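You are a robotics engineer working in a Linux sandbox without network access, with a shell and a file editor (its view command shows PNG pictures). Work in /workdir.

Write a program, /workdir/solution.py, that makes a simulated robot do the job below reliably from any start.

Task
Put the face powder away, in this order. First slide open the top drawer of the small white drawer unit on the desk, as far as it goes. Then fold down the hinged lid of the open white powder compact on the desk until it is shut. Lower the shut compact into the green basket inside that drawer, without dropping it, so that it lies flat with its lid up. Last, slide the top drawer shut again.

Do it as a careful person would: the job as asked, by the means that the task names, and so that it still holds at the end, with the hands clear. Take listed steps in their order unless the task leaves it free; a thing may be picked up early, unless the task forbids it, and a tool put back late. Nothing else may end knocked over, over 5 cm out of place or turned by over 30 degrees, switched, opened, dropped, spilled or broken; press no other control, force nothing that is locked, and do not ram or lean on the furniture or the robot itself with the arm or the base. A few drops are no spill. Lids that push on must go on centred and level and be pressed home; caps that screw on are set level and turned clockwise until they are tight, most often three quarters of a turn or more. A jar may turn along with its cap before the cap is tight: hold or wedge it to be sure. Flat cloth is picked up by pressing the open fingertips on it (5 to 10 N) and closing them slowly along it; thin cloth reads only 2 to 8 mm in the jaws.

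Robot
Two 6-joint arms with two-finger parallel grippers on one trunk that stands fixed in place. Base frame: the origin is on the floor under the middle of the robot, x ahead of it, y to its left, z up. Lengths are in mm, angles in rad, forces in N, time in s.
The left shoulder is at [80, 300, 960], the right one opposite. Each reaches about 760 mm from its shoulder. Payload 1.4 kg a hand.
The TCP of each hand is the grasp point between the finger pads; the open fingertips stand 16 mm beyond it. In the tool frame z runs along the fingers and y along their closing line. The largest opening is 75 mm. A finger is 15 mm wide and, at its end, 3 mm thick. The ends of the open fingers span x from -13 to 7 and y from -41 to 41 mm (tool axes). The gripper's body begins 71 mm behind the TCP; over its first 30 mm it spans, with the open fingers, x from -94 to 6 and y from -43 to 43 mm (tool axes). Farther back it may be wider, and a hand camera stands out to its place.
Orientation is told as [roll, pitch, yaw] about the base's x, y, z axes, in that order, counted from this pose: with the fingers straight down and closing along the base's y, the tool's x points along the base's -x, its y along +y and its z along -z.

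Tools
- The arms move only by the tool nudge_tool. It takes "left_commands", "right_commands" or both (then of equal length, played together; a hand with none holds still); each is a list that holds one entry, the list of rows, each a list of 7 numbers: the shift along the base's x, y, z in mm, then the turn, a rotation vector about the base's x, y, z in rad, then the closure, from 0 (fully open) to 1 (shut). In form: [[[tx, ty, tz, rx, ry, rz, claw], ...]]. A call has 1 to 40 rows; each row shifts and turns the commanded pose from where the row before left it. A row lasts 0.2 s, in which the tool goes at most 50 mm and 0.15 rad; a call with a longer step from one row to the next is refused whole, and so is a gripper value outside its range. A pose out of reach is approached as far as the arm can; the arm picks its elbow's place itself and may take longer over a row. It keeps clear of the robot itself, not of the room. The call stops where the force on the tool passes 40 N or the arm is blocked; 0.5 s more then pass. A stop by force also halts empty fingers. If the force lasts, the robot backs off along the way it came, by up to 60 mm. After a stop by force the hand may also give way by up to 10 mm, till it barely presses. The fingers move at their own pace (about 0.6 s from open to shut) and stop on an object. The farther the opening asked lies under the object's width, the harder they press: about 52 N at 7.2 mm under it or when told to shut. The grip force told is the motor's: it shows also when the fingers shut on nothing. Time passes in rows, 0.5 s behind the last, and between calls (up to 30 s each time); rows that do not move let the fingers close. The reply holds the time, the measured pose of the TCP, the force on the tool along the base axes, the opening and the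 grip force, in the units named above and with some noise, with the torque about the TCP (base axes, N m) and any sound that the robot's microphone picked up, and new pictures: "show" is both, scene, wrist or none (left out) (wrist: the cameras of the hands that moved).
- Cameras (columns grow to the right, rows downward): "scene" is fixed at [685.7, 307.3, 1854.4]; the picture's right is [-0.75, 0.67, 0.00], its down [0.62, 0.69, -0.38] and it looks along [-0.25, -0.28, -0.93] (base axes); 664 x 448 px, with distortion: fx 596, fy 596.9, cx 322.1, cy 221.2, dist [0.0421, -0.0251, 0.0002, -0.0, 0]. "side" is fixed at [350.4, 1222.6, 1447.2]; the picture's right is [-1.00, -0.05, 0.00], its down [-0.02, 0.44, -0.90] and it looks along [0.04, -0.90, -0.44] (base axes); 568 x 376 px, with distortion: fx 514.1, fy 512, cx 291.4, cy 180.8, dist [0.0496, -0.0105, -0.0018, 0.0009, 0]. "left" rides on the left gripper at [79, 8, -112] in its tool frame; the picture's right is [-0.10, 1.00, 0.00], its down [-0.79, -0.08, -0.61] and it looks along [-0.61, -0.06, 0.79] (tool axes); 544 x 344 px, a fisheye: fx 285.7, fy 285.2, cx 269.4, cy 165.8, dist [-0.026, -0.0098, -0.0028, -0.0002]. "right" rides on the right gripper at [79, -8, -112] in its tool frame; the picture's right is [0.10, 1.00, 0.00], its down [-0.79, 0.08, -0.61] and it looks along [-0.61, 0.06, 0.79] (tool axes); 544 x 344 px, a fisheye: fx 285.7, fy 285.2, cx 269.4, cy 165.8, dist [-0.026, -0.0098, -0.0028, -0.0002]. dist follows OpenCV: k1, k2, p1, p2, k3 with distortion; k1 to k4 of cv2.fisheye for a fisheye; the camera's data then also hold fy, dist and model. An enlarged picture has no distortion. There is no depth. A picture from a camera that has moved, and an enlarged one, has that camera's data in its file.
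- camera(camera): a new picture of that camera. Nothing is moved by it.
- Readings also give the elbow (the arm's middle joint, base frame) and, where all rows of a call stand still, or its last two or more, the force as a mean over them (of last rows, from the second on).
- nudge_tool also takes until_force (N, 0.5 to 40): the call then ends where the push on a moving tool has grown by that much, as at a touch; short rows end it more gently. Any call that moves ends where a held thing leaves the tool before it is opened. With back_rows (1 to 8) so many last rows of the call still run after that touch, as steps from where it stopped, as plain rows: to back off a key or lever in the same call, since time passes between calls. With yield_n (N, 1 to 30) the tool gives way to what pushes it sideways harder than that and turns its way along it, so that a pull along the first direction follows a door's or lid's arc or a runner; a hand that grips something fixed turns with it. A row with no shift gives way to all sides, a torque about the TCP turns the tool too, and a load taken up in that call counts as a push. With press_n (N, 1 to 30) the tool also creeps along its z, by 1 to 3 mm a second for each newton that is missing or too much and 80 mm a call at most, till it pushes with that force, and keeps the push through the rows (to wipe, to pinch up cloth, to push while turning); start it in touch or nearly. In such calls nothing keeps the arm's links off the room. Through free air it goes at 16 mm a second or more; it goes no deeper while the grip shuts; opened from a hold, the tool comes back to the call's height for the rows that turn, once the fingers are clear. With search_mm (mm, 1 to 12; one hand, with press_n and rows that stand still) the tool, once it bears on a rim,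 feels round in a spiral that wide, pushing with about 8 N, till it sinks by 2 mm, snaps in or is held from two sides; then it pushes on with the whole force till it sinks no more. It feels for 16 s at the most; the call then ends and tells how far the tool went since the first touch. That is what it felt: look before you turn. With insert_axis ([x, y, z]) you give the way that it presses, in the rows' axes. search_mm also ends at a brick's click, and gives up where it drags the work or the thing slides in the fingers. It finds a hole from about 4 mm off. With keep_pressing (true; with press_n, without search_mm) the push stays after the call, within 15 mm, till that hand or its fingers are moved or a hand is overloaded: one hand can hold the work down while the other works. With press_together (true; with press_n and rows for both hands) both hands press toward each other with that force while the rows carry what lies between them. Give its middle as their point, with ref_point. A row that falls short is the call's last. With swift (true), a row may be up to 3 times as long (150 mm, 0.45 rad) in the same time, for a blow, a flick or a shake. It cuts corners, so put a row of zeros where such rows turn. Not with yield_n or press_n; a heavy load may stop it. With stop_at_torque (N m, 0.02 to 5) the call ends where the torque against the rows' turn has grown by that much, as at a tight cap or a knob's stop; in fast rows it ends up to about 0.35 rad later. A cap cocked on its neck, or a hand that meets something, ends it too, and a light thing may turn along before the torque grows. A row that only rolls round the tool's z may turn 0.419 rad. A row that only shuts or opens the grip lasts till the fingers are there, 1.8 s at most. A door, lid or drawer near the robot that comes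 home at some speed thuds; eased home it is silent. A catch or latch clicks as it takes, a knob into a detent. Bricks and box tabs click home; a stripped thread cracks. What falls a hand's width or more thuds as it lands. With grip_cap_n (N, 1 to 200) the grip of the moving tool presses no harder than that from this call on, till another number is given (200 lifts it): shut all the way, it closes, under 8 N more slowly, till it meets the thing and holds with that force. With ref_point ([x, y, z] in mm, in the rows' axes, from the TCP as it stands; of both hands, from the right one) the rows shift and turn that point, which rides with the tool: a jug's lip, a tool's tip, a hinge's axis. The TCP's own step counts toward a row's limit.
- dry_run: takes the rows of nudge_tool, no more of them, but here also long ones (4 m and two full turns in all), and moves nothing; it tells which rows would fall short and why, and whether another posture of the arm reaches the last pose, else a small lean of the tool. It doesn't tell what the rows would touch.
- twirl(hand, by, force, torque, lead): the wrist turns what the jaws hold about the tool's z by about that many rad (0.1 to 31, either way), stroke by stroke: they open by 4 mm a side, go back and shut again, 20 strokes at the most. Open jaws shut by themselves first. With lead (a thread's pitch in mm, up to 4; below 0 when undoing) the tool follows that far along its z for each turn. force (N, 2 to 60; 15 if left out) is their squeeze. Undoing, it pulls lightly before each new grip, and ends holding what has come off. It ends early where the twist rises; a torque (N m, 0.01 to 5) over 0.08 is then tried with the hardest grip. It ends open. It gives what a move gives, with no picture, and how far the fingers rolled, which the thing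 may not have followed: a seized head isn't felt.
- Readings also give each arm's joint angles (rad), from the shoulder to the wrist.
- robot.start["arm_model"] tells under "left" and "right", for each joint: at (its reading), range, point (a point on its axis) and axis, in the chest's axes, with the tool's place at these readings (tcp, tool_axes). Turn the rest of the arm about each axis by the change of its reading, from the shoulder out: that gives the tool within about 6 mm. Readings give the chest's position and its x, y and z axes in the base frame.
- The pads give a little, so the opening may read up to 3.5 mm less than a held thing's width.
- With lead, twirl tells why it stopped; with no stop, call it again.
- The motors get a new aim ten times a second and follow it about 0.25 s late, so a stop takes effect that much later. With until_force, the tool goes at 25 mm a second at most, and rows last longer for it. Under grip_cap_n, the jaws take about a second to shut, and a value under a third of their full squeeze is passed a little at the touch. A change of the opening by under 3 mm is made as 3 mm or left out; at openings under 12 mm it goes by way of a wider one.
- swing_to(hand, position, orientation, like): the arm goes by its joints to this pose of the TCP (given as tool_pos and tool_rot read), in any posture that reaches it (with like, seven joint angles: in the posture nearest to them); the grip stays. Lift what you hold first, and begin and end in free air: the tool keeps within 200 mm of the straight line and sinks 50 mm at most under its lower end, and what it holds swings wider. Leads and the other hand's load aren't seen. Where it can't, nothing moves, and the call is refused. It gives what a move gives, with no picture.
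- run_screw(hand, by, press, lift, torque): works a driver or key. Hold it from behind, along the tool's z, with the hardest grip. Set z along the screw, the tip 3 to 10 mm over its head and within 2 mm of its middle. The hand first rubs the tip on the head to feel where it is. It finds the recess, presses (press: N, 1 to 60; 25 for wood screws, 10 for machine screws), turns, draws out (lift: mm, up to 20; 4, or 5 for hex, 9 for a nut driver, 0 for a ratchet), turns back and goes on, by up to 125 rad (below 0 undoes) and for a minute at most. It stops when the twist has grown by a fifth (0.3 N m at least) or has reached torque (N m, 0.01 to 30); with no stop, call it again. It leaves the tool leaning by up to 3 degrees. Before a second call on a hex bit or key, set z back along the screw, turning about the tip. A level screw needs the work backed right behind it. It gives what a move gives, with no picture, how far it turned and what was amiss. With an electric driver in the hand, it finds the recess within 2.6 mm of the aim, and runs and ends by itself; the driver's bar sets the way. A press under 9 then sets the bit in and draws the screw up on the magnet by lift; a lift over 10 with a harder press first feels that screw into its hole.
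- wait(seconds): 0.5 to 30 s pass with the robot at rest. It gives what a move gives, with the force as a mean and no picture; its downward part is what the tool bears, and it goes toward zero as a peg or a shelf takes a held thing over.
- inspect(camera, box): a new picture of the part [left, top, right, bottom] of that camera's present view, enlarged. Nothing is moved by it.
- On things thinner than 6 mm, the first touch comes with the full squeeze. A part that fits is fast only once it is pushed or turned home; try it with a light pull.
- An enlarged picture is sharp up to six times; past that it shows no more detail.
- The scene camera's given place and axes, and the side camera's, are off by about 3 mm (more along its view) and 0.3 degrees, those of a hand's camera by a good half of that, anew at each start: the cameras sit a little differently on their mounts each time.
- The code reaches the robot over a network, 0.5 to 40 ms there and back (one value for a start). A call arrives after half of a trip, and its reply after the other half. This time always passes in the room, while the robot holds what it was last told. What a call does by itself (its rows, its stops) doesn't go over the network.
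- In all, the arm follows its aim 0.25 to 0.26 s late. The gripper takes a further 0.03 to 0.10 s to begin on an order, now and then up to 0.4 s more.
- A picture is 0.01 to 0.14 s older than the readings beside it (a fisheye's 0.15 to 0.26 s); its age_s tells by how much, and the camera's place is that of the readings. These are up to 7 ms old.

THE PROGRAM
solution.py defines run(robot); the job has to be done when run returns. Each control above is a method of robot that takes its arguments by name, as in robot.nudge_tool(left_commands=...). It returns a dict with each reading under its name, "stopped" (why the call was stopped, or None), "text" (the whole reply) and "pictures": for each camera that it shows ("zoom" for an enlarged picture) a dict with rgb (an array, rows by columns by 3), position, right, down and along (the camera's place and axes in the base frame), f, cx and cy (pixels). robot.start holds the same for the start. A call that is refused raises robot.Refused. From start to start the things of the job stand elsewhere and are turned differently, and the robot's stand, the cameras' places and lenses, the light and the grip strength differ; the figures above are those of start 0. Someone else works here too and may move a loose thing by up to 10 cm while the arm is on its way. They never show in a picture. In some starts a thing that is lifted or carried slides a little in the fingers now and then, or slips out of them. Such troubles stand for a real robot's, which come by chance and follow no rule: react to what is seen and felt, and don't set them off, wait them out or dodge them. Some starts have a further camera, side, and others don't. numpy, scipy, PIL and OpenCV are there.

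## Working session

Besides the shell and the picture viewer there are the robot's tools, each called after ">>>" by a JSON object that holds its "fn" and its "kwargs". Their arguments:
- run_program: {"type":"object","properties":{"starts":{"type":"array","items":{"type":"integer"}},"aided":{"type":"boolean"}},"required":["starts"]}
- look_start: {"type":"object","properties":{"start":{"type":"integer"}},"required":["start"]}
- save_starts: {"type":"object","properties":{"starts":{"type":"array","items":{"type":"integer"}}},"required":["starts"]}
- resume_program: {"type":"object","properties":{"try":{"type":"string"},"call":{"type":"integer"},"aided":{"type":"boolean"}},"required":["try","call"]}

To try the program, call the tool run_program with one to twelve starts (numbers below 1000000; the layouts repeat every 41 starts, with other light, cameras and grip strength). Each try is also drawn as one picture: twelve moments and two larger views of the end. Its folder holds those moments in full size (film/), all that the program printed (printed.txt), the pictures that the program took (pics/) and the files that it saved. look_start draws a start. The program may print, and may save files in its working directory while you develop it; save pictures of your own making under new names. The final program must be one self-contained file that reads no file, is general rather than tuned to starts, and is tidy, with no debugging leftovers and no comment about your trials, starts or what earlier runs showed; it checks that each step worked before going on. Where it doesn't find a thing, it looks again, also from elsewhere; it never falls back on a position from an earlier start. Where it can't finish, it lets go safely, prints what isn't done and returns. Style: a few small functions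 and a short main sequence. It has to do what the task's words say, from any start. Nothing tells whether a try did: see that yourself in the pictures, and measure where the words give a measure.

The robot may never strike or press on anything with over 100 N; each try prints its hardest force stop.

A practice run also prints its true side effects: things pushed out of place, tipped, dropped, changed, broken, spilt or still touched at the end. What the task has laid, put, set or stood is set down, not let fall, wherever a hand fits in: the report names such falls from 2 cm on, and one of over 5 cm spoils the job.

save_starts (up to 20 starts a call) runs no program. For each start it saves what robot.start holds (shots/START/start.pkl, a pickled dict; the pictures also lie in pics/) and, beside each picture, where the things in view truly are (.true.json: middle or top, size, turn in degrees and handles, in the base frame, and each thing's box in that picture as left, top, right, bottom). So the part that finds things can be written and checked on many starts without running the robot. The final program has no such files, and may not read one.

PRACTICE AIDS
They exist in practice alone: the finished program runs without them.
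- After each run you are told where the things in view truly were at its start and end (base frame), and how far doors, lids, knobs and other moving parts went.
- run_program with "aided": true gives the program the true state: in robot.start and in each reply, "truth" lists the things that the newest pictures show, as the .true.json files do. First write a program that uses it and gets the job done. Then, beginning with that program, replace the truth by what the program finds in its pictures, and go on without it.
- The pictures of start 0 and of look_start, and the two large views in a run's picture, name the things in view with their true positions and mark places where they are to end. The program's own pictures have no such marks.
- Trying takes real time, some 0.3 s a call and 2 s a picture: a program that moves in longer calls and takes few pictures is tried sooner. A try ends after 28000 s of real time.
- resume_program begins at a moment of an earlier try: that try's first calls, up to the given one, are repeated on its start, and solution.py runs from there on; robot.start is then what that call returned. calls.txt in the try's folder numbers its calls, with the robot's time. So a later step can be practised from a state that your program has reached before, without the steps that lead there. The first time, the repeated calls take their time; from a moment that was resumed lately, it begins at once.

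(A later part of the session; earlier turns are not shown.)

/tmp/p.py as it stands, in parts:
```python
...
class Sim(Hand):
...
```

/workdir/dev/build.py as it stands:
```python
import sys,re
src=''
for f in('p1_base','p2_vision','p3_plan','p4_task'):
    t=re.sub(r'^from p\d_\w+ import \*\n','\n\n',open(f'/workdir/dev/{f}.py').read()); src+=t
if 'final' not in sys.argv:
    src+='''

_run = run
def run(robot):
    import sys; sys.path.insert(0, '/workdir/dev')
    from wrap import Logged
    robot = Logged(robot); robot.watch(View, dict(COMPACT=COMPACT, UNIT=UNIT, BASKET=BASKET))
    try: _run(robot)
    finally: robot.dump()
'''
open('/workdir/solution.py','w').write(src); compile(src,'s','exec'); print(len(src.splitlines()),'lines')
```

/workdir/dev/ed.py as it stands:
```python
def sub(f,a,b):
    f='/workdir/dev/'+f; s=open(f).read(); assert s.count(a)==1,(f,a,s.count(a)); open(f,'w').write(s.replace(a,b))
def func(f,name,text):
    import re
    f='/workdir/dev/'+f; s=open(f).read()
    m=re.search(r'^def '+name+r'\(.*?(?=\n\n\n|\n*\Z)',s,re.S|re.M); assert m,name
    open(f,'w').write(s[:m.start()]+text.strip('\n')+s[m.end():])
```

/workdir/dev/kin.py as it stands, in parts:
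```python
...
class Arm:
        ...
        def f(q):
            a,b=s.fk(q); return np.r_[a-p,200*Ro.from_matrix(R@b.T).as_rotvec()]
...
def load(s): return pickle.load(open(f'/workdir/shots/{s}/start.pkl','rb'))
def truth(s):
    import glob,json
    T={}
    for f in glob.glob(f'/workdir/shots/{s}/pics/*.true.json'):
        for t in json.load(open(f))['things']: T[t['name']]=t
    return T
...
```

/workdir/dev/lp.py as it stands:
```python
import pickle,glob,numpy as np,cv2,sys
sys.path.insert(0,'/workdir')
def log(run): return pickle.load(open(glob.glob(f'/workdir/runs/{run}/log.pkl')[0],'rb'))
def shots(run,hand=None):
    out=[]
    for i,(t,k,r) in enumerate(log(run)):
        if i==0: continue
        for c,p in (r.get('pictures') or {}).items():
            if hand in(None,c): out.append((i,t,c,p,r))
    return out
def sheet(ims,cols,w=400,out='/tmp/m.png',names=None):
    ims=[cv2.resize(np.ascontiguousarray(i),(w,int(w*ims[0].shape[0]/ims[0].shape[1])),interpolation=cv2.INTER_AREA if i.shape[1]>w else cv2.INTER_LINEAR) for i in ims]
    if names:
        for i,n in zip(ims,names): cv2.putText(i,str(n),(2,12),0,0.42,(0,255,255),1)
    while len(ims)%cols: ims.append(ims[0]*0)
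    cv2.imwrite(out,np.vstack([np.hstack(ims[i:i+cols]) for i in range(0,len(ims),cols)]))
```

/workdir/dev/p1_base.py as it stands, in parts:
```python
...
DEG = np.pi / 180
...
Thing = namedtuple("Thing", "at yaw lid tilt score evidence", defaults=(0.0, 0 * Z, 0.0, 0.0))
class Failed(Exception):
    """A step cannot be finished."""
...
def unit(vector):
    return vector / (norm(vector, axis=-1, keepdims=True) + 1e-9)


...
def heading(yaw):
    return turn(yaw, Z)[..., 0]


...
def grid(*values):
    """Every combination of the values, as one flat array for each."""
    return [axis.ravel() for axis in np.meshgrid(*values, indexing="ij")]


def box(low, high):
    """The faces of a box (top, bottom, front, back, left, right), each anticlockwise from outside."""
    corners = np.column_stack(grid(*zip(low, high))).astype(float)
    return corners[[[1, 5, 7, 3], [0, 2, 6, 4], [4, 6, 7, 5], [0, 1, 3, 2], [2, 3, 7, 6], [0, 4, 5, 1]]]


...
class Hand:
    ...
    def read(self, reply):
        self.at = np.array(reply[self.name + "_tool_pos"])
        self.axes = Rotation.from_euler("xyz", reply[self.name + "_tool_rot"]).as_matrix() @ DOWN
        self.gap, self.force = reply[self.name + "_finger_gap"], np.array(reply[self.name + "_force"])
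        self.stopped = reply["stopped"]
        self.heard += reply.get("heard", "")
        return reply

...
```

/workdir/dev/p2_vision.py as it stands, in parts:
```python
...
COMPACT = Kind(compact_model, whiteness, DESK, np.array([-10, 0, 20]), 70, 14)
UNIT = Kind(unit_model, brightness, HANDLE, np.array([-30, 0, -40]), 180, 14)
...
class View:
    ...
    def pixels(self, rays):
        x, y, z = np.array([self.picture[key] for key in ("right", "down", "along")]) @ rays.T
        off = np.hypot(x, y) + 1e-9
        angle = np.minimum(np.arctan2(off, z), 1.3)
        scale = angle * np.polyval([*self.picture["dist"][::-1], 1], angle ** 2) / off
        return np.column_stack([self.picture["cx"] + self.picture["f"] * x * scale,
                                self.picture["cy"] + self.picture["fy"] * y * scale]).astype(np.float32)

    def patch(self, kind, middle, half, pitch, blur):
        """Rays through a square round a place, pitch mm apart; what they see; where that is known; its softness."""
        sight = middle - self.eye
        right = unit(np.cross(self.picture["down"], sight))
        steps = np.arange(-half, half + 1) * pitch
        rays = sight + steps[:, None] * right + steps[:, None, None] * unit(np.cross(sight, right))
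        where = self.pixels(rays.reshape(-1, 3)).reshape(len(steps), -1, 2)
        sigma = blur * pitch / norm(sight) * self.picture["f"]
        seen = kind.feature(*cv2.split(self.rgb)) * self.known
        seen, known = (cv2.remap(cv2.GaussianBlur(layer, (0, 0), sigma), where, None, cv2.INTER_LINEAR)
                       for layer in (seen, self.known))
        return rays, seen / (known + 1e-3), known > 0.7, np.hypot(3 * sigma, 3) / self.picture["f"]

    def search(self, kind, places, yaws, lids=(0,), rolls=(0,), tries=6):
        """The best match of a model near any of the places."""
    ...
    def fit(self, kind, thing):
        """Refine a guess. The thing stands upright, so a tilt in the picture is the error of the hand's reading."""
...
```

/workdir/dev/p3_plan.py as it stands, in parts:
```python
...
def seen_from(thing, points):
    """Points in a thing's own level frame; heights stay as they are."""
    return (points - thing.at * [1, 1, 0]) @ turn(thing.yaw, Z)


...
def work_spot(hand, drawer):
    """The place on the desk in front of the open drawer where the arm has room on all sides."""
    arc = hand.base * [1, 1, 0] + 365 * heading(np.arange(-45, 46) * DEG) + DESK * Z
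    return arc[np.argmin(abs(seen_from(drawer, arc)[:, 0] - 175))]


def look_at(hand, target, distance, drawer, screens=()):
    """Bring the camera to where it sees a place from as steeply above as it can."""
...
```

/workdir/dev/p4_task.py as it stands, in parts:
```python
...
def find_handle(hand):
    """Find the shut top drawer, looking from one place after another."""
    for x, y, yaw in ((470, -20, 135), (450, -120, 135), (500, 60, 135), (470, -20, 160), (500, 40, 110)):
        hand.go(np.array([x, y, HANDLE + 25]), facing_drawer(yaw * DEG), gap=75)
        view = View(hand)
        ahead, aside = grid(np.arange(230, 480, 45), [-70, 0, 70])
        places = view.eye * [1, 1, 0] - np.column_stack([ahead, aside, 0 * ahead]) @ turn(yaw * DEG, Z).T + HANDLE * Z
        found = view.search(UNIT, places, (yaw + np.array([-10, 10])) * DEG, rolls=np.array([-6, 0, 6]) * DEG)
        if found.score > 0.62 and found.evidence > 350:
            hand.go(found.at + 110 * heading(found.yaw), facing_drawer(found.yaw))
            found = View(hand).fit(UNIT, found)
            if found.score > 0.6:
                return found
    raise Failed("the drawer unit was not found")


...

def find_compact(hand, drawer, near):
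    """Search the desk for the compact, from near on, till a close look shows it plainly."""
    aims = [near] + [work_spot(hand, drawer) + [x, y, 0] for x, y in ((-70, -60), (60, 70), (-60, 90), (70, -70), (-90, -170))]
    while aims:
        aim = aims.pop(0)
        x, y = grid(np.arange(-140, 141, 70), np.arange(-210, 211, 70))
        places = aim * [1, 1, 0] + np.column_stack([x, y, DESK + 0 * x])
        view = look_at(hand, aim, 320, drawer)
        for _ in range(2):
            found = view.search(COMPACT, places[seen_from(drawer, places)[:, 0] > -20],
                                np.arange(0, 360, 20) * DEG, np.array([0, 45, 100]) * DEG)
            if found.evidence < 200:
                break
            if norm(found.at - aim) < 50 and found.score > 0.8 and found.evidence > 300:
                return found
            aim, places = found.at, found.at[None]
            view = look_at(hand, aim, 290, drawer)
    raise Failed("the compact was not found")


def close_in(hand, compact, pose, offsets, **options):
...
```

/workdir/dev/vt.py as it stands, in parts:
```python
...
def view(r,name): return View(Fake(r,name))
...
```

```bash
cd /workdir; cat > /tmp/cov.py <<'E'
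import sys; sys.path.insert(0,'/workdir/dev')
from vt import *
ims=[]
for run,ns in (('017_start7',(44,46,48,50,52,55,57)),('014_start8',(35,37,39,41,43,45,47))):
    L=log(run); tot=0
    x,y=np.meshgrid(np.arange(680,180,-5),np.arange(560,0,-5),indexing='ij'); P=np.c_[x.ravel(),y.ravel(),0*x.ravel()+725.]
    for n in ns:
        v=view(L[n][2],'left'); px=v.pixels(P-v.eye).reshape(*x.shape,2)
        k=cv2.remap(v.known,px,None,cv2.INTER_NEAREST); im=cv2.remap(v.picture['rgb'][...,::-1].copy(),px,None,cv2.INTER_LINEAR)*k[...,None]
        ims.append(im.astype(np.uint8)); tot=tot+cv2.erode(k,np.ones((15,15)))
    t=cv2.merge([np.clip(tot*60,0,255).astype(np.uint8)]*3)
    cv2.rectangle(t,((560-411)//5,(680-565)//5),((560-117)//5,(680-293)//5),(0,0,255)); ims.append(t)
sheet(ims,8,200)
E
python3 /tmp/cov.py
```

```text
(no output)
```

View /tmp/m.png

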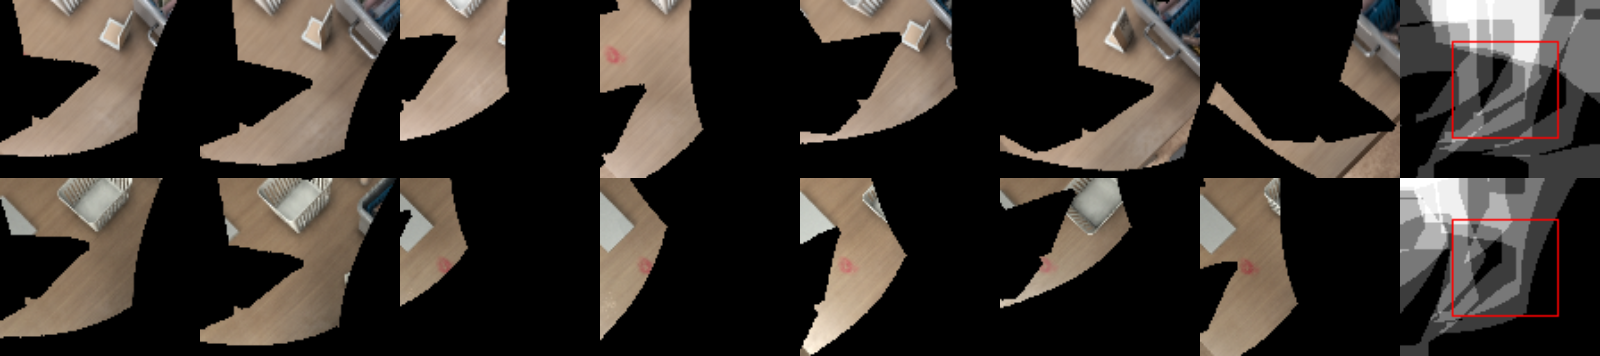

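```bash
cd /workdir/dev; python3 - <<'E'
from ed import *
sub('p2_vision.py','''    def patch(self, kind''','''    def shows(self, places):
        """Whether a small thing at each of the places would be in plain view."""
        corners = places[:, None] + box((-45, -45, 0), (45, 45, 50))[:2].reshape(-1, 3)
        where = self.pixels(corners.reshape(-1, 3) - self.eye).reshape(len(places), -1, 2)
        return cv2.remap(self.known, where, None, cv2.INTER_NEAREST).all(1)

    def patch(self, kind''')
func('p4_task.py','find_compact','''
def find_compact(hand, drawer, near):
    """Search the desk, first at near and then where no look has reached yet, till a close look shows the compact."""
    x, y = grid(np.arange(-210, 211, 70), np.arange(-280, 211, 70))
    places = work_spot(hand, drawer) + np.column_stack([x, y, 0 * x])
    places = places[seen_from(drawer, places)[:, 0] > -45]
    aim, looks = near, np.zeros(len(places))
    for _ in range(14):
        for distance in (320, 290, 270):
            view = look_at(hand, aim, distance, drawer)
            found = view.search(COMPACT, places, np.arange(0, 360, 20) * DEG, np.array([0, 45, 100]) * DEG)
            if found.score > 0.8 and found.evidence > 330 and norm(found.at - aim) < 50:
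                return found
            looks += view.shows(places) | (norm(places - aim, axis=1) < 35)
            if found.evidence < 200:
                break
            aim = found.at
        aim = places[np.argmin(250 * looks + norm(places - near, axis=1))]
    raise Failed("the compact was not found")
''')
E
cd ..; cat > /tmp/u.py <<'E'
import sys; sys.path.insert(0,'/workdir/dev')
from vt import *
import os,p2_vision
for p in sorted(glob.glob('/workdir/runs/01[4-7]_start*')):
    run=os.path.basename(p); L=log(run); F=pickle.load(open(p+'/fits.pkl','rb'))
    for n,name,t,kn in F:
        if name=='UNIT':
            t=Thing(*t); v=view(L[n][2],'right'); f=v.fit(UNIT,t); print(run[-2:],f'{t.score:.2f} {t.evidence:.0f} -> {f.score:.2f} {f.evidence:.0f}',end=' | '); break
E
OMP_NUM_THREADS=1 python3 /tmp/u.py; cat /tmp/p.py | head -40
```

```text
11 0.80 993 -> 0.83 858 | t5 0.79 876 -> 0.80 684 | t7 0.80 999 -> 0.78 697 | t8 0.84 1554 -> 0.83 1205 | 12 0.80 977 -> 0.80 721 | 13 0.79 1073 -> 0.80 856 | 14 0.85 1289 -> 0.83 964 | 15 0.82 1217 -> 0.81 913 | 16 0.77 906 -> 0.80 809 | 17 0.81 1251 -> 0.80 953 | 18 0.80 940 -> 0.79 656 | 19 0.79 968 -> 0.78 715 | 20 0.80 1121 -> 0.80 897 | 21 0.80 933 -> 0.81 722 | 22 0.81 992 -> 0.79 664 | 23 0.80 994 -> 0.80 718 | 24 0.79 900 -> 0.81 745 | 25 0.84 1191 -> 0.83 917 | 26 0.83 1385 -> 0.79 1016 | 27 0.86 1637 -> 0.85 1366 | 28 0.82 1273 -> 0.83 1000 | 29 0.82 1240 -> 0.80 922 | 19 0.79 944 -> 0.77 672 | 20 0.80 1121 -> 0.80 897 | 26 0.82 1329 -> 0.79 980 | 41 0.82 1071 -> 0.81 752 | 42 0.79 1011 -> 0.80 824 | 43 0.73 731 -> 0.74 599 | 44 0.77 964 -> 0.78 802 | t7 0.81 1075 -> 0.79 737 | import sys,time; sys.path.insert(0,'/workdir/dev')
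from p3_plan import *
import p3_plan
from kin import load,truth,Arm
np.set_printoptions(precision=0,suppress=True,linewidth=170)
class Sim(Hand):
    def __init__(s,S): s.base=np.array([60,300,960.]); s.at=np.array([300,450,1000.]); s.axes=leaning(0,0); s.gap=75; s.arm=Arm(S,'left'); s.q=None; s.n=0; s.bad=[]; s.name='left'; s.level=None
    def go(s,at,axes,**k):
        for p,R in zip(*between((s.at,s.axes),(at,axes),np.array([.5,1]))):
            s.q,e=s.arm.ik(p,R,s.q)
            if e>2: s.bad.append((s.tag,round(e)))
        s.at,s.axes=at,axes; s.n+=1
p3_plan.View=lambda *a:None
for s in range(30):
    T=truth(s); H=Sim(load(s)); out=heading(135*DEG)
    D=Thing(np.array(T['face drawer']['handles'][0])+320*out,135*DEG)
    c=T['setting powder compact']; C=Thing(np.array(c['centre'])-4*Z,(c['yaw']-90)*DEG,100*DEG)
    o=f'{s:2d}'
    try:
        for rep in range(3):
            H.tag='cl'; look_at(H,C.at,300,D)
            lid,side,lean=plan_pinch(H,C,D); at=lid_pose(hinge_of(C),C.yaw,C.lid,1,0)[0]; axes=lid_pose(0,C.yaw,lid,side,lean)[1]
            o+=f' pinch {lid/DEG:.0f} {side} {lean/DEG:.0f} r{room(H,at[None],axes[None],D)[0]:.0f}'
            H.tag='tp'; travel(H,at-55*axes[:,2],axes,D); H.go(at,axes)
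            path=plan_carry(H,C._replace(lid=lid),D,side,lean); r=room(H,*map(np.array,zip(*path)),D,4); H.tag='carry'
            for p in path: H.go(*p)
            F=H.axes@(turn(side*90*DEG,X)@turn(-90*DEG,Y)@turn(-lean,Y)).T; yaw=bearing(F[:,1])-90*DEG; l=np.arctan2(F[2,0],F[:,0]@heading(yaw))
            o+=f' r{r[1:7].min():.0f},{r[7:].min():.0f} ->{l/DEG:.0f}'; C=Thing(work_spot(H,D),yaw,l)
            H.tag='back'; H.go(H.at-45*H.axes[:,2]+5*Z,H.axes); H.go(H.at+40*Z,H.axes)
            if l<38*DEG: break
        if 'green basket' in T:
            g=T['green basket']; B=Thing((np.array(g['centre'])+320*out)*[1,1,0]+FLOOR*Z,g['yaw']*DEG)
            t0=time.time(); H.level=plan_landing(H,B,D)[2]; t0=time.time()-t0; at,yaw,lean=plan_landing(H,B,D); path=plan_descent(H,at,yaw,lean)
            y=C.yaw+np.arange(4)*90*DEG; o+=f' pick r{room(H,C.at-15*heading(y)+17*Z,leaning(y,lean),D,75).max():.0f}'
            cam=at+path[-1][1]@HAND_BALLS[-1,:3]
            o+=f' land {(yaw-H.bearing_to(at))/DEG:.0f} {lean/DEG:.0f} r{room_in_basket(H,*map(np.array,zip(*path)),B,D)} cam{seen_from(D,cam)} {t0:.1f}s'
            H.go(work_spot(H,D)+120*Z,leaning(0,lean)); H.tag='hov'; travel(H,*path[0],D); H.tag='desc'
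            for p in path: H.go(*p)
    except Failed as e: o+=f' FAILED {H.tag}'
    print(o,H.bad[:3] or '')
```

```bash
cd /workdir; grep -n "def shows" dev/p2_vision.py; grep -n "looks" dev/p4_task.py; sed -i 's/found.evidence > 350:/found.evidence > 280:/' dev/p4_task.py; cat > /tmp/p2.py <<'E'
import sys,time; sys.path.insert(0,'/workdir/dev')
from p3_plan import *
import p3_plan
from kin import load,truth,Arm
np.set_printoptions(precision=0,suppress=True,linewidth=170)
src=open('/tmp/p.py').read().split("p3_plan.View=")[0]; exec(src)
p3_plan.View=lambda *a:None
for s in (0,7,8,11,17,26):
    T=truth(s); H=Sim(load(s)); out=heading(135*DEG)
    D=Thing(np.array(T['face drawer']['handles'][0])+320*out,135*DEG)
    x, y = grid(np.arange(-210, 211, 70), np.arange(-280, 211, 70))
    places = work_spot(H, D) + np.column_stack([x, y, 0 * x]); places = places[seen_from(D, places)[:, 0] > -45]
    fails=[];sl=[]
    for p in places:
        H.tag=str(p[:2])
        try:
            look_at(H,p,320,D); eye=H.at+H.axes@[79,8,-112]; sl.append(np.degrees(np.arccos(unit(eye-p)[2])))
        except Failed: fails.append(p[:2])
    print(s,D.at,work_spot(H,D),len(places),fails,'slant',np.percentile(sl,[50,90,100]),H.bad[:4])
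E
OMP_NUM_THREADS=1 python3 /tmp/p2.py; python3 dev/build.py
```

```text
116:    def shows(self, places):
5:    """Level fingers, one over the other, turned so that the camera looks squarely at a front that faces yaw."""
103:    aim, looks = near, np.zeros(len(places))
110:            looks += view.shows(places) | (norm(places - aim, axis=1) < 35)
114:        aim = places[np.argmin(250 * looks + norm(places - near, axis=1))]
0 [436. 130. 954.] [419. 363. 720.] 50 [] slant [15. 27. 41.] []
7 [507. 130. 954.] [425. 294. 720.] 50 [] slant [15. 28. 41.] []
8 [436.  59. 954.] [425. 294. 720.] 50 [] slant [15. 27. 34.] []
11 [471.  94. 954.] [425. 294. 720.] 50 [] slant [15. 27. 41.] []
17 [436.  59. 954.] [425. 294. 720.] 50 [] slant [15. 27. 34.] []
26 [507.  59. 954.] [416. 218. 720.] 50 [] slant [15. 27. 34.] []
920 lines
```

>>> {"fn": "run_program", "kwargs": {"starts": [48,49,45,46,47,50,51,52], "aided": true}}

```text
start 48: the program ran to its end; ended at 284 s after 182 calls; force stops 0; side effects: none; picture: runs/018_start48/film.png
truly, at the start (base frame, mm): face drawer middle [886.0, -249.0, 939.0], slid to 0.0 (shut 0.0, open 320.0); setting powder compact lid middle [548.0, 213.0, 758.0], turned to 100.0 degrees (shut 0.0, open 125.0); setting powder compact middle [565.0, 245.0, 724.0], turned 152.0 degrees; green basket middle [856.0, -168.0, 948.0], turned -147.0 degrees; bronze-cased brown lipstick middle [518.0, 63.0, 739.0], turned 136.0 degrees; rose lip tint middle [593.0, 97.0, 751.0], turned -140.0 degrees; nude liquid lipstick middle [523.0, 45.0, 755.0], turned 162.0 degrees; bronze-cased brown lipstick cap middle [497.0, 41.0, 739.0], turned 136.0 degrees; champagne-cased red lipstick middle [642.0, -140.0, 772.0],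 turned -144.0 degrees; brick red lip lacquer middle [586.0, 74.0, 749.0], turned -137.0 degrees; pale pink lip gloss middle [616.0, 94.0, 759.0], turned -141.0 degrees; champagne-cased red lipstick cap middle [665.0, -169.0, 771.0], turned -144.0 degrees; lilac-cased currant lipstick middle [641.0, -142.0, 752.0], turned -136.0 degrees; navy-cased mocha lipstick cap middle [551.0, -57.0, 740.0], turned -152.0 degrees; clear lip gloss middle [649.0, 131.0, 752.0], turned -138.0 degrees; yellow lip oil middle [634.0, 98.0, 755.0], turned -145.0 degrees
truly, at the end (base frame, mm): face drawer middle [886.0, -249.0, 939.0], slid to -0.0 (shut 0.0, open 320.0); setting powder compact lid middle [777.0, -230.0, 932.0], turned to -0.0 degrees (shut 0.0, open 125.0); setting powder compact middle [777.0, -230.0, 926.0], turned -142.0 degrees; green basket middle [784.0, -227.0, 948.0], turned -136.0 degrees; mulberry lip cream middle [722.0, 11.0, 783.0], turned -138.0 degrees; gold-cased chestnut lipstick middle [685.0, -21.0, 757.0], turned -138.0 degrees; mauve-cased crimson lipstick middle [650.0, -72.0, 758.0], turned -137.0 degrees; lip balm tube cap middle [620.0, 39.0, 763.0], turned -142.0 degrees; black-cased berry liquid lipstick middle [682.0, -73.0, 756.0], turned -139.0 degrees; rust lip liner cap middle [599.0, -12.0, 754.0], turned -111.0 degrees; coral lip gloss middle [718.0, -33.0, 757.0], turned -141.0 degrees; clear-capped dusky pink lipstick cap middle [594.0, 6.0, 758.0], turned -117.0 degrees; lip drawer middle [659.0, -23.0, 747.0], slid to 320.0 (shut 0.0, open 320.0); gold-capped cinnamon lipstick middle [710.0, 5.0, 757.0], turned -141.0 degrees; pale pink lip gloss cap middle [633.0, 74.0, 759.0], turned -141.0 degrees; gold-cased chestnut lipstick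 cap middle [712.0, -52.0, 757.0], turned -138.0 degrees
truly, parts that move: face drawer slides from 0 (shut) to 320 (open) mm: 0 at the start, 0 to 320 on the way, -0 at the end; setting powder compact lid turns from 0 (shut) to 125 (open) degrees: 100 at the start, -0 to 100 on the way, -0 at the end; clear-capped coral lipstick bullet slides from -1 (shut) to 34 (open) mm: 33 at the start, 33 to 33 on the way, 33 at the end; clear-capped coral lipstick sleeve turns from 0 (shut) to 810 (open) degrees: 810 at the start, 810 to 810 on the way, 810 at the end; clear-capped dusky pink lipstick sleeve turns from 0 (shut) to 540 (open) degrees: 270 at the start, 270 to 270 on the way, 270 at the end; clear-capped dusky pink lipstick bullet slides from -1 (shut) to 23 (open) mm: 11 at the start, 11 to 11 on the way, 11 at the end; lip drawer slides from 0 (shut) to 320 (open) mm: 320 at the start, 320 to 320 on the way, 320 at the end; foundation pump slides from 0 (shut) to 5 (open) mm: -0 at the start, -0 to -0 on the way, -0 at the end

start 49: the program ran to its end; ended at 299 s after 181 calls; force stops 0; side effects: none; picture: runs/018_start49/film.png
truly, at the start (base frame, mm): face drawer middle [815.0, -320.0, 939.0], slid to 0.0 (shut 0.0, open 320.0); setting powder compact lid middle [407.0, 136.0, 758.0], turned to 100.0 degrees (shut 0.0, open 125.0); setting powder compact middle [375.0, 117.0, 724.0], turned -60.0 degrees; green basket middle [764.0, -274.0, 948.0], turned -69.0 degrees; champagne-cased red lipstick middle [571.0, -210.0, 772.0], turned -144.0 degrees; lilac-cased currant lipstick middle [570.0, -212.0, 752.0], turned -136.0 degrees; champagne-cased red lipstick cap middle [594.0, -240.0, 771.0], turned -144.0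 degrees; clear-capped coral lipstick cap middle [552.0, -172.0, 756.0], turned 49.0 degrees; clear-capped coral lipstick bullet middle [552.0, -172.0, 757.0], slid to 33.0 (shut -1.0, open 34.0); navy-cased mocha lipstick cap middle [480.0, -128.0, 740.0], turned -152.0 degrees; clear-capped coral lipstick sleeve middle [567.0, -184.0, 759.0], turned to 810.0 degrees (shut 0.0, open 810.0); clear-capped coral lipstick middle [580.0, -195.0, 761.0], turned 49.0 degrees; lilac-cased currant lipstick cap middle [596.0, -239.0, 752.0], turned -136.0 degrees; pink-cased rose lipstick cap middle [434.0, -85.0, 760.0], turned -141.0 degrees; navy-cased mocha lipstick middle [465.0, -98.0, 740.0], turned -152.0 degrees; red liquid lipstick middle [590.0, -181.0, 754.0], turned -137.0 degrees
truly, at the end (base frame, mm): face drawer middle [815.0, -320.0, 939.0], slid to -0.0 (shut 0.0, open 320.0); setting powder compact lid middle [739.0, -282.0, 932.0], turned to -0.0 degrees (shut 0.0, open 125.0); setting powder compact middle [739.0, -282.0, 926.0], turned -129.0 degrees; green basket middle [745.0, -275.0, 948.0], turned -63.0 degrees; mulberry lip cream middle [651.0, -60.0, 783.0], turned -138.0 degrees; gold-cased chestnut lipstick middle [614.0, -91.0, 757.0], turned -138.0 degrees; mauve-cased crimson lipstick middle [579.0, -143.0, 758.0], turned -137.0 degrees; black-cased berry liquid lipstick middle [612.0, -144.0, 756.0], turned -139.0 degrees; coral lip gloss middle [647.0, -103.0, 757.0], turned -141.0 degrees; lip balm tube cap middle [550.0, -32.0, 763.0], turned -142.0 degrees; gold-capped cinnamon lipstick middle [639.0, -65.0, 757.0], turned -141.0 degrees; gold-cased chestnut lipstick cap middle [641.0, -122.0, 757.0], turned -138.0 degrees; lip drawer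 middle [589.0, -94.0, 747.0], slid to 320.0 (shut 0.0, open 320.0); rust lip liner cap middle [529.0, -83.0, 754.0], turned -111.0 degrees; mulberry lip cream cap middle [664.0, -75.0, 778.0], turned -138.0 degrees; clear-capped dusky pink lipstick cap middle [523.0, -65.0, 758.0], turned -117.0 degrees
truly, parts that move: face drawer slides from 0 (shut) to 320 (open) mm: 0 at the start, 0 to 320 on the way, -0 at the end; setting powder compact lid turns from 0 (shut) to 125 (open) degrees: 100 at the start, -0 to 100 on the way, -0 at the end; clear-capped coral lipstick bullet slides from -1 (shut) to 34 (open) mm: 33 at the start, 33 to 33 on the way, 33 at the end; clear-capped coral lipstick sleeve turns from 0 (shut) to 810 (open) degrees: 810 at the start, 810 to 810 on the way, 810 at the end; clear-capped dusky pink lipstick sleeve turns from 0 (shut) to 540 (open) degrees: 270 at the start, 270 to 270 on the way, 270 at the end; clear-capped dusky pink lipstick bullet slides from -1 (shut) to 23 (open) mm: 11 at the start, 11 to 11 on the way, 11 at the end; lip drawer slides from 0 (shut) to 320 (open) mm: 320 at the start, 320 to 320 on the way, 320 at the end; green eyeshadow palette lid turns from 0 (shut) to 125 (open) degrees: -0 at the start, -0 to -0 on the way, -0 at the end

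start 45: the program ran to its end; ended at 277 s after 162 calls; force stops 0; side effects: none; picture: runs/018_start45/film.png
truly, at the start (base frame, mm): face drawer middle [815.0, -320.0, 939.0], slid to 0.0 (shut 0.0, open 320.0); setting powder compact lid middle [425.0, 269.0, 758.0], turned to 100.0 degrees (shut 0.0, open 125.0); setting powder compact middle [392.0, 251.0, 724.0], turned -61.0 degrees; green basket middle [792.0, -243.0, 948.0], turned -152.0 degrees; champagne-cased red lipstick middle [571.0, -210.0, 772.0], turned -144.0 degrees; lilac-cased currant lipstick middle [570.0, -212.0, 752.0], turned -136.0 degrees; champagne-cased red lipstick cap middle [594.0, -240.0, 771.0], turned -144.0 degrees; clear-capped coral lipstick cap middle [552.0, -172.0, 756.0], turned 49.0 degrees; clear-capped coral lipstick bullet middle [552.0, -172.0, 757.0], slid to 33.0 (shut -1.0, open 34.0); navy-cased mocha lipstick cap middle [480.0, -128.0, 740.0], turned -152.0 degrees; clear-capped coral lipstick sleeve middle [567.0, -184.0, 759.0], turned to 810.0 degrees (shut 0.0, open 810.0); clear-capped coral lipstick middle [580.0, -195.0, 761.0], turned 49.0 degrees; lilac-cased currant lipstick cap middle [596.0, -239.0, 752.0], turned -136.0 degrees; pink-cased rose lipstick cap middle [434.0, -85.0, 760.0], turned -141.0 degrees; copper lip gloss middle [570.0, -189.0, 738.0], turned -138.0 degrees; navy-cased mocha lipstick middle [465.0, -98.0, 740.0], turned -152.0 degrees
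truly, at the end (base frame, mm): face drawer middle [589.0, -94.0, 939.0], slid to 320.0 (shut 0.0, open 320.0); setting powder compact lid middle [572.0, -9.0, 932.0], turned to -0.0 degrees (shut 0.0, open 125.0); setting powder compact middle [572.0, -9.0, 926.0], turned -141.0 degrees; green basket middle [567.0, -18.0, 948.0], turned -152.0 degrees; bronze-cased brown lipstick cap middle [426.0, -29.0, 739.0], turned 136.0 degrees; bronze-cased brown lipstick middle [448.0, -8.0, 739.0], turned 136.0 degrees; nude liquid lipstick middle [452.0, -25.0, 755.0], turned 162.0 degrees; pink-cased rose lipstick middle [415.0, -60.0, 752.0], turned -141.0 degrees; nude liquid lipstick cap middle [448.0, -39.0, 755.0], turned 162.0 degrees; pink-cased rose lipstick cap middle [434.0, -85.0, 760.0], turned -141.0 degrees; rose lip tint middle [523.0, 26.0, 751.0], turned -140.0 degrees; clear-capped taupe lipstick middle [482.0, -23.0, 739.0], turned -135.0 degrees; brick red lip lacquer middle [515.0, 3.0, 749.0], turned -137.0 degrees; clear-capped dusky pink lipstick middle [491.0, -50.0, 755.0], turned -117.0 degrees; nudes basket middle [470.0, -71.0, 756.0], turned -134.0 degrees; lip balm tube middle [527.0, -3.0, 762.0], turned -142.0 degrees
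truly, parts that move: face drawer slides from 0 (shut) to 320 (open) mm: 0 at the start, 0 to 320 on the way, 320 at the end; setting powder compact lid turns from 0 (shut) to 125 (open) degrees: 100 at the start, -0 to 100 on the way, -0 at the end; clear-capped coral lipstick bullet slides from -1 (shut) to 34 (open) mm: 33 at the start, 33 to 33 on the way, 33 at the end; clear-capped coral lipstick sleeve turns from 0 (shut) to 810 (open) degrees: 810 at the start, 810 to 810 on the way, 810 at the end; clear-capped dusky pink lipstick sleeve turns from 0 (shut) to 540 (open) degrees: 270 at the start, 270 to 270 on the way, 270 at the end; clear-capped dusky pink lipstick bullet slides from -1 (shut) to 23 (open) mm: 11 at the start, 11 to 11 on the way, 11 at the end; lip drawer slides from 0 (shut) to 320 (open) mm: 320 at the start, 320 to 320 on the way, 320 at the end; contour palette lid turns from 0 (shut) to 125 (open) degrees: -0 at the start, -0 to -0 on the way, -0 at the end
Not done: lay it in the basket, shut the drawer (the compact was not found)

start 46: the program ran to its end; ended at 264 s after 158 calls; force stops 0; side effects: none; picture: runs/018_start46/film.png
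truly, at the start (base frame, mm): face drawer middle [815.0, -249.0, 939.0], slid to 0.0 (shut 0.0, open 320.0); setting powder compact lid middle [260.0, 257.0, 758.0], turned to 100.0 degrees (shut 0.0, open 125.0); setting powder compact middle [293.0, 274.0, 724.0], turned 117.0 degrees; champagne-cased red lipstick middle [571.0, -140.0, 772.0], turned -144.0 degrees; champagne-cased red lipstick cap middle [594.0, -169.0, 771.0], turned -144.0 degrees; rose lip tint middle [523.0, 97.0, 751.0], turned -140.0 degrees; lilac-cased currant lipstick middle [570.0, -142.0, 752.0], turned -136.0 degrees; lilac-cased currant lipstick cap middle [596.0, -168.0, 752.0], turned -136.0 degrees; clear lip gloss middle [579.0, 131.0, 752.0], turned -138.0 degrees; pale pink lip gloss middle [546.0, 94.0, 759.0], turned -141.0 degrees; mini lip gloss middle [518.0, 87.0, 738.0], turned -136.0 degrees; yellow lip oil middle [564.0, 98.0, 755.0], turned -145.0 degrees; bronze-cased brown lipstick middle [448.0, 63.0, 739.0], turned 136.0 degrees; peach shimmer lip gloss middle [594.0, 129.0, 764.0], turned -138.0 degrees; white basket middle [629.0, 361.0, 748.0], turned -132.0 degrees; brick red lip lacquer middle [515.0, 74.0, 749.0], turned -137.0 degrees
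truly, at the end (base frame, mm): face drawer middle [815.0, -249.0, 939.0], slid to -0.0 (shut 0.0, open 320.0); setting powder compact lid middle [804.0, -157.0, 932.0], turned to -0.0 degrees (shut 0.0, open 125.0); setting powder compact middle [804.0, -157.0, 926.0], turned -135.0 degrees; green basket middle [799.0, -159.0, 948.0], turned 134.0 degrees; mulberry lip cream middle [651.0, 11.0, 783.0], turned -138.0 degrees; gold-cased chestnut lipstick middle [614.0, -21.0, 757.0], turned -138.0 degrees; coral lip gloss middle [647.0, -33.0, 757.0], turned -141.0 degrees; mulberry lip cream cap middle [664.0, -4.0, 778.0], turned -138.0 degrees; black-cased berry liquid lipstick middle [612.0, -73.0, 756.0], turned -139.0 degrees; mauve-cased crimson lipstick middle [579.0, -72.0, 758.0], turned -137.0 degrees; gold-cased chestnut lipstick cap middle [641.0, -52.0, 757.0], turned -138.0 degrees; gold-capped cinnamon lipstick middle [639.0, 5.0, 757.0], turned -141.0 degrees; lip drawer middle [589.0, -23.0, 747.0], slid to 320.0 (shut 0.0, open 320.0); lip balm tube cap middle [550.0, 39.0, 763.0], turned -142.0 degrees; gold-capped cinnamon lipstick cap middle [668.0, -29.0, 757.0], turned -141.0 degrees; black-cased brown lip cream middle [659.0, 16.0, 757.0], turned -134.0 degrees
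truly, parts that move: face drawer slides from 0 (shut) to 320 (open) mm: 0 at the start, 0 to 320 on the way, -0 at the end; setting powder compact lid turns from 0 (shut) to 125 (open) degrees: 100 at the start, -0 to 100 on the way, -0 at the end; clear-capped coral lipstick sleeve turns from 0 (shut) to 810 (open) degrees: 810 at the start, 810 to 810 on the way, 810 at the end; clear-capped coral lipstick bullet slides from -1 (shut) to 34 (open) mm: 33 at the start, 33 to 33 on the way, 33 at the end; clear-capped dusky pink lipstick sleeve turns from 0 (shut) to 540 (open) degrees: 270 at the start, 270 to 270 on the way, 270 at the end; clear-capped dusky pink lipstick bullet slides from -1 (shut) to 23 (open) mm: 11 at the start, 11 to 11 on the way, 11 at the end; lip drawer slides from 0 (shut) to 320 (open) mm: 320 at the start, 320 to 320 on the way, 320 at the end; mirror head turns from -10 (shut) to 60 (open) degrees: 10 at the start, 10 to 10 on the way, 10 at the end

start 47: the program ran to its end; ended at 280 s after 172 calls; force stops 0; side effects: none; picture: runs/018_start47/film.png
truly, at the start (base frame, mm): face drawer middle [886.0, -249.0, 939.0], slid to 0.0 (shut 0.0, open 320.0); setting powder compact lid middle [499.0, 402.0, 758.0], turned to 100.0 degrees (shut 0.0, open 125.0); setting powder compact middle [479.0, 371.0, 724.0], turned -33.0 degrees; green basket middle [861.0, -137.0, 948.0], turned -139.0 degrees; bronze-cased brown lipstick middle [518.0, 63.0, 739.0], turned 136.0 degrees; rose lip tint middle [593.0, 97.0, 751.0], turned -140.0 degrees; nude liquid lipstick middle [523.0, 45.0, 755.0], turned 162.0 degrees; champagne-cased red lipstick middle [642.0, -140.0, 772.0], turned -144.0 degrees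; bronze-cased brown lipstick cap middle [497.0, 41.0, 739.0], turned 136.0 degrees; champagne-cased red lipstick cap middle [665.0, -169.0, 771.0], turned -144.0 degrees; lilac-cased currant lipstick middle [641.0, -142.0, 752.0], turned -136.0 degrees; brick red lip lacquer middle [586.0, 74.0, 749.0], turned -137.0 degrees; pale pink lip gloss middle [616.0, 94.0, 759.0], turned -141.0 degrees; navy-cased mocha lipstick cap middle [551.0, -57.0, 740.0], turned -152.0 degrees; clear-capped coral lipstick cap middle [623.0, -101.0, 756.0], turned 49.0 degrees; clear-capped coral lipstick bullet middle [623.0, -101.0, 757.0], slid to 33.0 (shut -1.0, open 34.0)
truly, at the end (base frame, mm): face drawer middle [886.0, -249.0, 939.0], slid to -0.0 (shut 0.0, open 320.0); setting powder compact lid middle [858.0, -128.0, 932.0], turned to -0.0 degrees (shut 0.0, open 125.0); setting powder compact middle [858.0, -128.0, 926.0], turned -122.0 degrees; green basket middle [858.0, -139.0, 948.0], turned -137.0 degrees; mulberry lip cream middle [722.0, 11.0, 783.0], turned -138.0 degrees; gold-cased chestnut lipstick middle [685.0, -21.0, 757.0], turned -138.0 degrees; lip balm tube cap middle [620.0, 39.0, 763.0], turned -142.0 degrees; mauve-cased crimson lipstick middle [650.0, -72.0, 758.0], turned -137.0 degrees; black-cased berry liquid lipstick middle [682.0, -73.0, 756.0], turned -139.0 degrees; coral lip gloss middle [718.0, -33.0, 757.0], turned -141.0 degrees; clear-capped dusky pink lipstick cap middle [594.0, 6.0, 758.0], turned -117.0 degrees; rust lip liner cap middle [599.0, -12.0, 754.0], turned -111.0 degrees; gold-capped cinnamon lipstick middle [710.0, 5.0, 757.0], turned -141.0 degrees; pale pink lip gloss cap middle [633.0, 74.0, 759.0], turned -141.0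 degrees; lip drawer middle [659.0, -23.0, 747.0], slid to 320.0 (shut 0.0, open 320.0); gold-cased chestnut lipstick cap middle [712.0, -52.0, 757.0], turned -138.0 degrees
truly, parts that move: face drawer slides from 0 (shut) to 320 (open) mm: 0 at the start, 0 to 320 on the way, -0 at the end; setting powder compact lid turns from 0 (shut) to 125 (open) degrees: 100 at the start, -0 to 100 on the way, -0 at the end; clear-capped coral lipstick bullet slides from -1 (shut) to 34 (open) mm: 33 at the start, 33 to 33 on the way, 33 at the end; clear-capped coral lipstick sleeve turns from 0 (shut) to 810 (open) degrees: 810 at the start, 810 to 810 on the way, 810 at the end; clear-capped dusky pink lipstick sleeve turns from 0 (shut) to 540 (open) degrees: 270 at the start, 270 to 270 on the way, 270 at the end; clear-capped dusky pink lipstick bullet slides from -1 (shut) to 23 (open) mm: 11 at the start, 11 to 11 on the way, 11 at the end; lip drawer slides from 0 (shut) to 320 (open) mm: 320 at the start, 320 to 320 on the way, 320 at the end; green eyeshadow palette lid turns from 0 (shut) to 125 (open) degrees: -0 at the start, -0 to -0 on the way, -0 at the end

start 50: the program ran to its end; ended at 236 s after 150 calls; force stops 0; side effects: none; picture: runs/018_start50/film.png
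truly, at the start (base frame, mm): face drawer middle [815.0, -320.0, 939.0], slid to 0.0 (shut 0.0, open 320.0); setting powder compact lid middle [425.0, 251.0, 758.0], turned to 100.0 degrees (shut 0.0, open 125.0); setting powder compact middle [409.0, 284.0, 724.0], turned -154.0 degrees; green basket middle [708.0, -305.0, 948.0], turned 41.0 degrees; champagne-cased red lipstick middle [571.0, -210.0, 772.0], turned -144.0 degrees; lilac-cased currant lipstick middle [570.0, -212.0, 752.0], turned -136.0 degrees; champagne-cased red lipstick cap middle [594.0, -240.0, 771.0], turned -144.0 degrees; clear-capped coral lipstick cap middle [552.0, -172.0, 756.0], turned 49.0 degrees; clear-capped coral lipstick bullet middle [552.0, -172.0, 757.0], slid to 33.0 (shut -1.0, open 34.0); navy-cased mocha lipstick cap middle [480.0, -128.0, 740.0], turned -152.0 degrees; clear-capped coral lipstick sleeve middle [567.0, -184.0, 759.0], turned to 810.0 degrees (shut 0.0, open 810.0); clear-capped coral lipstick middle [580.0, -195.0, 761.0], turned 49.0 degrees; lilac-cased currant lipstick cap middle [596.0, -239.0, 752.0], turned -136.0 degrees; pink-cased rose lipstick cap middle [434.0, -85.0, 760.0], turned -141.0 degrees; copper lip gloss middle [570.0, -189.0, 738.0], turned -138.0 degrees; navy-cased mocha lipstick middle [465.0, -98.0, 740.0], turned -152.0 degrees
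truly, at the end (base frame, mm): face drawer middle [815.0, -320.0, 939.0], slid to -0.0 (shut 0.0, open 320.0); setting powder compact lid middle [697.0, -306.0, 932.0], turned to -0.0 degrees (shut 0.0, open 125.0); setting powder compact middle [697.0, -306.0, 926.0], turned -158.0 degrees; green basket middle [707.0, -305.0, 948.0], turned 41.0 degrees; mulberry lip cream middle [651.0, -60.0, 783.0], turned -138.0 degrees; gold-cased chestnut lipstick middle [614.0, -91.0, 757.0], turned -138.0 degrees; mauve-cased crimson lipstick middle [579.0, -143.0, 758.0], turned -137.0 degrees; rust lip liner cap middle [529.0, -83.0, 754.0], turned -111.0 degrees; clear-capped dusky pink lipstick cap middle [523.0, -65.0, 758.0], turned -117.0 degrees; black-cased berry liquid lipstick middle [612.0, -144.0, 756.0], turned -139.0 degrees; lip drawer middle [589.0, -94.0, 747.0], slid to 320.0 (shut 0.0, open 320.0); pale pink lip gloss cap middle [562.0, 3.0, 759.0], turned -141.0 degrees; coral lip gloss middle [647.0, -103.0, 757.0], turned -141.0 degrees; gold-capped cinnamon lipstick middle [639.0, -65.0, 757.0], turned -141.0 degrees; gold-cased chestnut lipstick cap middle [641.0, -122.0, 757.0], turned -138.0 degrees; mulberry lip cream cap middle [664.0, -75.0, 778.0], turned -138.0 degrees
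truly, parts that move: face drawer slides from 0 (shut) to 320 (open) mm: 0 at the start, 0 to 320 on the way, -0 at the end; setting powder compact lid turns from 0 (shut) to 125 (open) degrees: 100 at the start, -0 to 100 on the way, -0 at the end; clear-capped coral lipstick bullet slides from -1 (shut) to 34 (open) mm: 33 at the start, 33 to 33 on the way, 33 at the end; clear-capped coral lipstick sleeve turns from 0 (shut) to 810 (open) degrees: 810 at the start, 810 to 810 on the way, 810 at the end; clear-capped dusky pink lipstick sleeve turns from 0 (shut) to 540 (open) degrees: 270 at the start, 270 to 270 on the way, 270 at the end; clear-capped dusky pink lipstick bullet slides from -1 (shut) to 23 (open) mm: 11 at the start, 11 to 11 on the way, 11 at the end; lip drawer slides from 0 (shut) to 320 (open) mm: 320 at the start, 320 to 320 on the way, 320 at the end; foundation pump slides from 0 (shut) to 5 (open) mm: -0 at the start, -0 to -0 on the way, -0 at the end

start 51: the program ran to its end; ended at 262 s after 158 calls; force stops 0; side effects: none; picture: runs/018_start51/film.png
truly, at the start (base frame, mm): face drawer middle [886.0, -320.0, 939.0], slid to 0.0 (shut 0.0, open 320.0); setting powder compact lid middle [489.0, 339.0, 758.0], turned to 100.0 degrees (shut 0.0, open 125.0); setting powder compact middle [456.0, 322.0, 724.0], turned -61.0 degrees; green basket middle [805.0, -266.0, 948.0], turned -130.0 degrees; pink-cased rose lipstick cap middle [505.0, -85.0, 760.0], turned -141.0 degrees; navy-cased mocha lipstick cap middle [551.0, -128.0, 740.0], turned -152.0 degrees; navy-cased mocha lipstick middle [536.0, -98.0, 740.0], turned -152.0 degrees; champagne-cased red lipstick middle [642.0, -210.0, 772.0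], turned -144.0 degrees; cream-cased nude lipstick cap middle [505.0, -74.0, 739.0], turned 138.0 degrees; pink-cased rose lipstick middle [485.0, -60.0, 752.0], turned -141.0 degrees; clear-capped coral lipstick cap middle [623.0, -172.0, 756.0], turned 49.0 degrees; clear-capped coral lipstick bullet middle [623.0, -172.0, 757.0], slid to 33.0 (shut -1.0, open 34.0); lilac-cased currant lipstick middle [641.0, -212.0, 752.0], turned -136.0 degrees; clear-capped coral lipstick sleeve middle [637.0, -184.0, 759.0], turned to 810.0 degrees (shut 0.0, open 810.0); champagne-cased red lipstick cap middle [665.0, -240.0, 771.0], turned -144.0 degrees; nude liquid lipstick cap middle [519.0, -39.0, 755.0], turned 162.0 degrees
truly, at the end (base frame, mm): face drawer middle [886.0, -320.0, 939.0], slid to -0.0 (shut 0.0, open 320.0); setting powder compact lid middle [816.0, -279.0, 932.0], turned to -0.0 degrees (shut 0.0, open 125.0); setting powder compact middle [816.0, -279.0, 926.0], turned -123.0 degrees; green basket middle [802.0, -270.0, 948.0], turned -128.0 degrees; mulberry lip cream middle [722.0, -60.0, 783.0], turned -138.0 degrees; gold-cased chestnut lipstick middle [685.0, -91.0, 757.0], turned -138.0 degrees; mauve-cased crimson lipstick middle [650.0, -143.0, 758.0], turned -137.0 degrees; coral lip gloss middle [718.0, -103.0, 757.0], turned -141.0 degrees; black-cased berry liquid lipstick middle [682.0, -144.0, 756.0], turned -139.0 degrees; lip balm tube cap middle [620.0, -32.0, 763.0], turned -142.0 degrees; gold-capped cinnamon lipstick middle [710.0, -65.0, 757.0], turned -141.0 degrees; mulberry lip cream cap middle [735.0, -75.0, 778.0], turned -138.0 degrees; gold-cased chestnut lipstick cap middle [712.0, -122.0, 757.0], turned -138.0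 degrees; lip drawer middle [659.0, -94.0, 747.0], slid to 320.0 (shut 0.0, open 320.0); pale pink lip gloss cap middle [633.0, 3.0, 759.0], turned -141.0 degrees; rust lip liner cap middle [599.0, -83.0, 754.0], turned -111.0 degrees
truly, parts that move: face drawer slides from 0 (shut) to 320 (open) mm: 0 at the start, 0 to 320 on the way, -0 at the end; setting powder compact lid turns from 0 (shut) to 125 (open) degrees: 100 at the start, -0 to 100 on the way, -0 at the end; clear-capped coral lipstick bullet slides from -1 (shut) to 34 (open) mm: 33 at the start, 33 to 33 on the way, 33 at the end; clear-capped coral lipstick sleeve turns from 0 (shut) to 810 (open) degrees: 810 at the start, 810 to 810 on the way, 810 at the end; clear-capped dusky pink lipstick bullet slides from -1 (shut) to 23 (open) mm: 11 at the start, 11 to 11 on the way, 11 at the end; clear-capped dusky pink lipstick sleeve turns from 0 (shut) to 540 (open) degrees: 270 at the start, 270 to 270 on the way, 270 at the end; lip drawer slides from 0 (shut) to 320 (open) mm: 320 at the start, 320 to 320 on the way, 320 at the end; blush compact lid turns from 0 (shut) to 125 (open) degrees: -0 at the start, -0 to -0 on the way, -0 at the end

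start 52: the program ran to its end; ended at 285 s after 175 calls; force stops 0; side effects: none; picture: runs/018_start52/film.png
truly, at the start (base frame, mm): face drawer middle [850.0, -285.0, 939.0], slid to 0.0 (shut 0.0, open 320.0); setting powder compact lid middle [476.0, 160.0, 758.0], turned to 100.0 degrees (shut 0.0, open 125.0); setting powder compact middle [453.0, 132.0, 724.0], turned -40.0 degrees; green basket middle [753.0, -243.0, 948.0], turned -134.0 degrees; champagne-cased red lipstick middle [607.0, -175.0, 772.0], turned -144.0 degrees; lilac-cased currant lipstick middle [605.0, -177.0, 752.0], turned -136.0 degrees; champagne-cased red lipstick cap middle [629.0, -204.0, 771.0], turned -144.0 degrees; navy-cased mocha lipstick cap middle [516.0, -92.0, 740.0], turned -152.0 degrees; clear-capped coral lipstick cap middle [588.0, -137.0, 756.0], turned 49.0 degrees; clear-capped coral lipstick bullet middle [587.0, -136.0, 757.0], slid to 33.0 (shut -1.0, open 34.0); clear-capped coral lipstick sleeve middle [602.0, -149.0, 759.0], turned to 810.0 degrees (shut 0.0, open 810.0); pink-cased rose lipstick cap middle [469.0, -49.0, 760.0], turned -141.0 degrees; lilac-cased currant lipstick cap middle [631.0, -204.0, 752.0], turned -136.0 degrees; clear-capped coral lipstick middle [615.0, -160.0, 761.0], turned 49.0 degrees; copper lip gloss middle [606.0, -154.0, 738.0], turned -138.0 degrees; navy-cased mocha lipstick middle [500.0, -63.0, 740.0], turned -152.0 degrees
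truly, at the end (base frame, mm): face drawer middle [850.0, -285.0, 939.0], slid to -0.0 (shut 0.0, open 320.0); setting powder compact lid middle [751.0, -223.0, 932.0], turned to -0.0 degrees (shut 0.0, open 125.0); setting powder compact middle [751.0, -223.0, 926.0], turned -40.0 degrees; green basket middle [754.0, -240.0, 948.0], turned -135.0 degrees; mulberry lip cream middle [686.0, -25.0, 783.0], turned -138.0 degrees; gold-cased chestnut lipstick middle [649.0, -56.0, 757.0], turned -138.0 degrees; mauve-cased crimson lipstick middle [615.0, -108.0, 758.0], turned -137.0 degrees; lip balm tube cap middle [585.0, 3.0, 763.0], turned -142.0 degrees; black-cased berry liquid lipstick middle [647.0, -109.0, 756.0], turned -139.0 degrees; coral lip gloss middle [683.0, -68.0, 757.0], turned -141.0 degrees; gold-capped cinnamon lipstick middle [675.0, -30.0, 757.0], turned -141.0 degrees; rust lip liner cap middle [564.0, -47.0, 754.0], turned -111.0 degrees; lip drawer middle [624.0, -58.0, 747.0], slid to 320.0 (shut 0.0, open 320.0); clear-capped dusky pink lipstick cap middle [558.0, -30.0, 758.0], turned -117.0 degrees; gold-cased chestnut lipstick cap middle [677.0, -87.0, 757.0], turned -138.0 degrees; pale pink lip gloss cap middle [597.0, 38.0, 759.0], turned -141.0 degrees
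truly, parts that move: face drawer slides from 0 (shut) to 320 (open) mm: 0 at the start, 0 to 320 on the way, -0 at the end; setting powder compact lid turns from 0 (shut) to 125 (open) degrees: 100 at the start, -0 to 100 on the way, -0 at the end; clear-capped coral lipstick bullet slides from -1 (shut) to 34 (open) mm: 33 at the start, 33 to 33 on the way, 33 at the end; clear-capped coral lipstick sleeve turns from 0 (shut) to 810 (open) degrees: 810 at the start, 810 to 810 on the way, 810 at the end; clear-capped dusky pink lipstick sleeve turns from 0 (shut) to 540 (open) degrees: 270 at the start, 270 to 270 on the way, 270 at the end; clear-capped dusky pink lipstick bullet slides from -1 (shut) to 23 (open) mm: 11 at the start, 11 to 11 on the way, 11 at the end; lip drawer slides from 0 (shut) to 320 (open) mm: 320 at the start, 320 to 320 on the way, 320 at the end; green eyeshadow palette lid turns from 0 (shut) to 125 (open) degrees: -0 at the start, -0 to -0 on the way, -0 at the end
```

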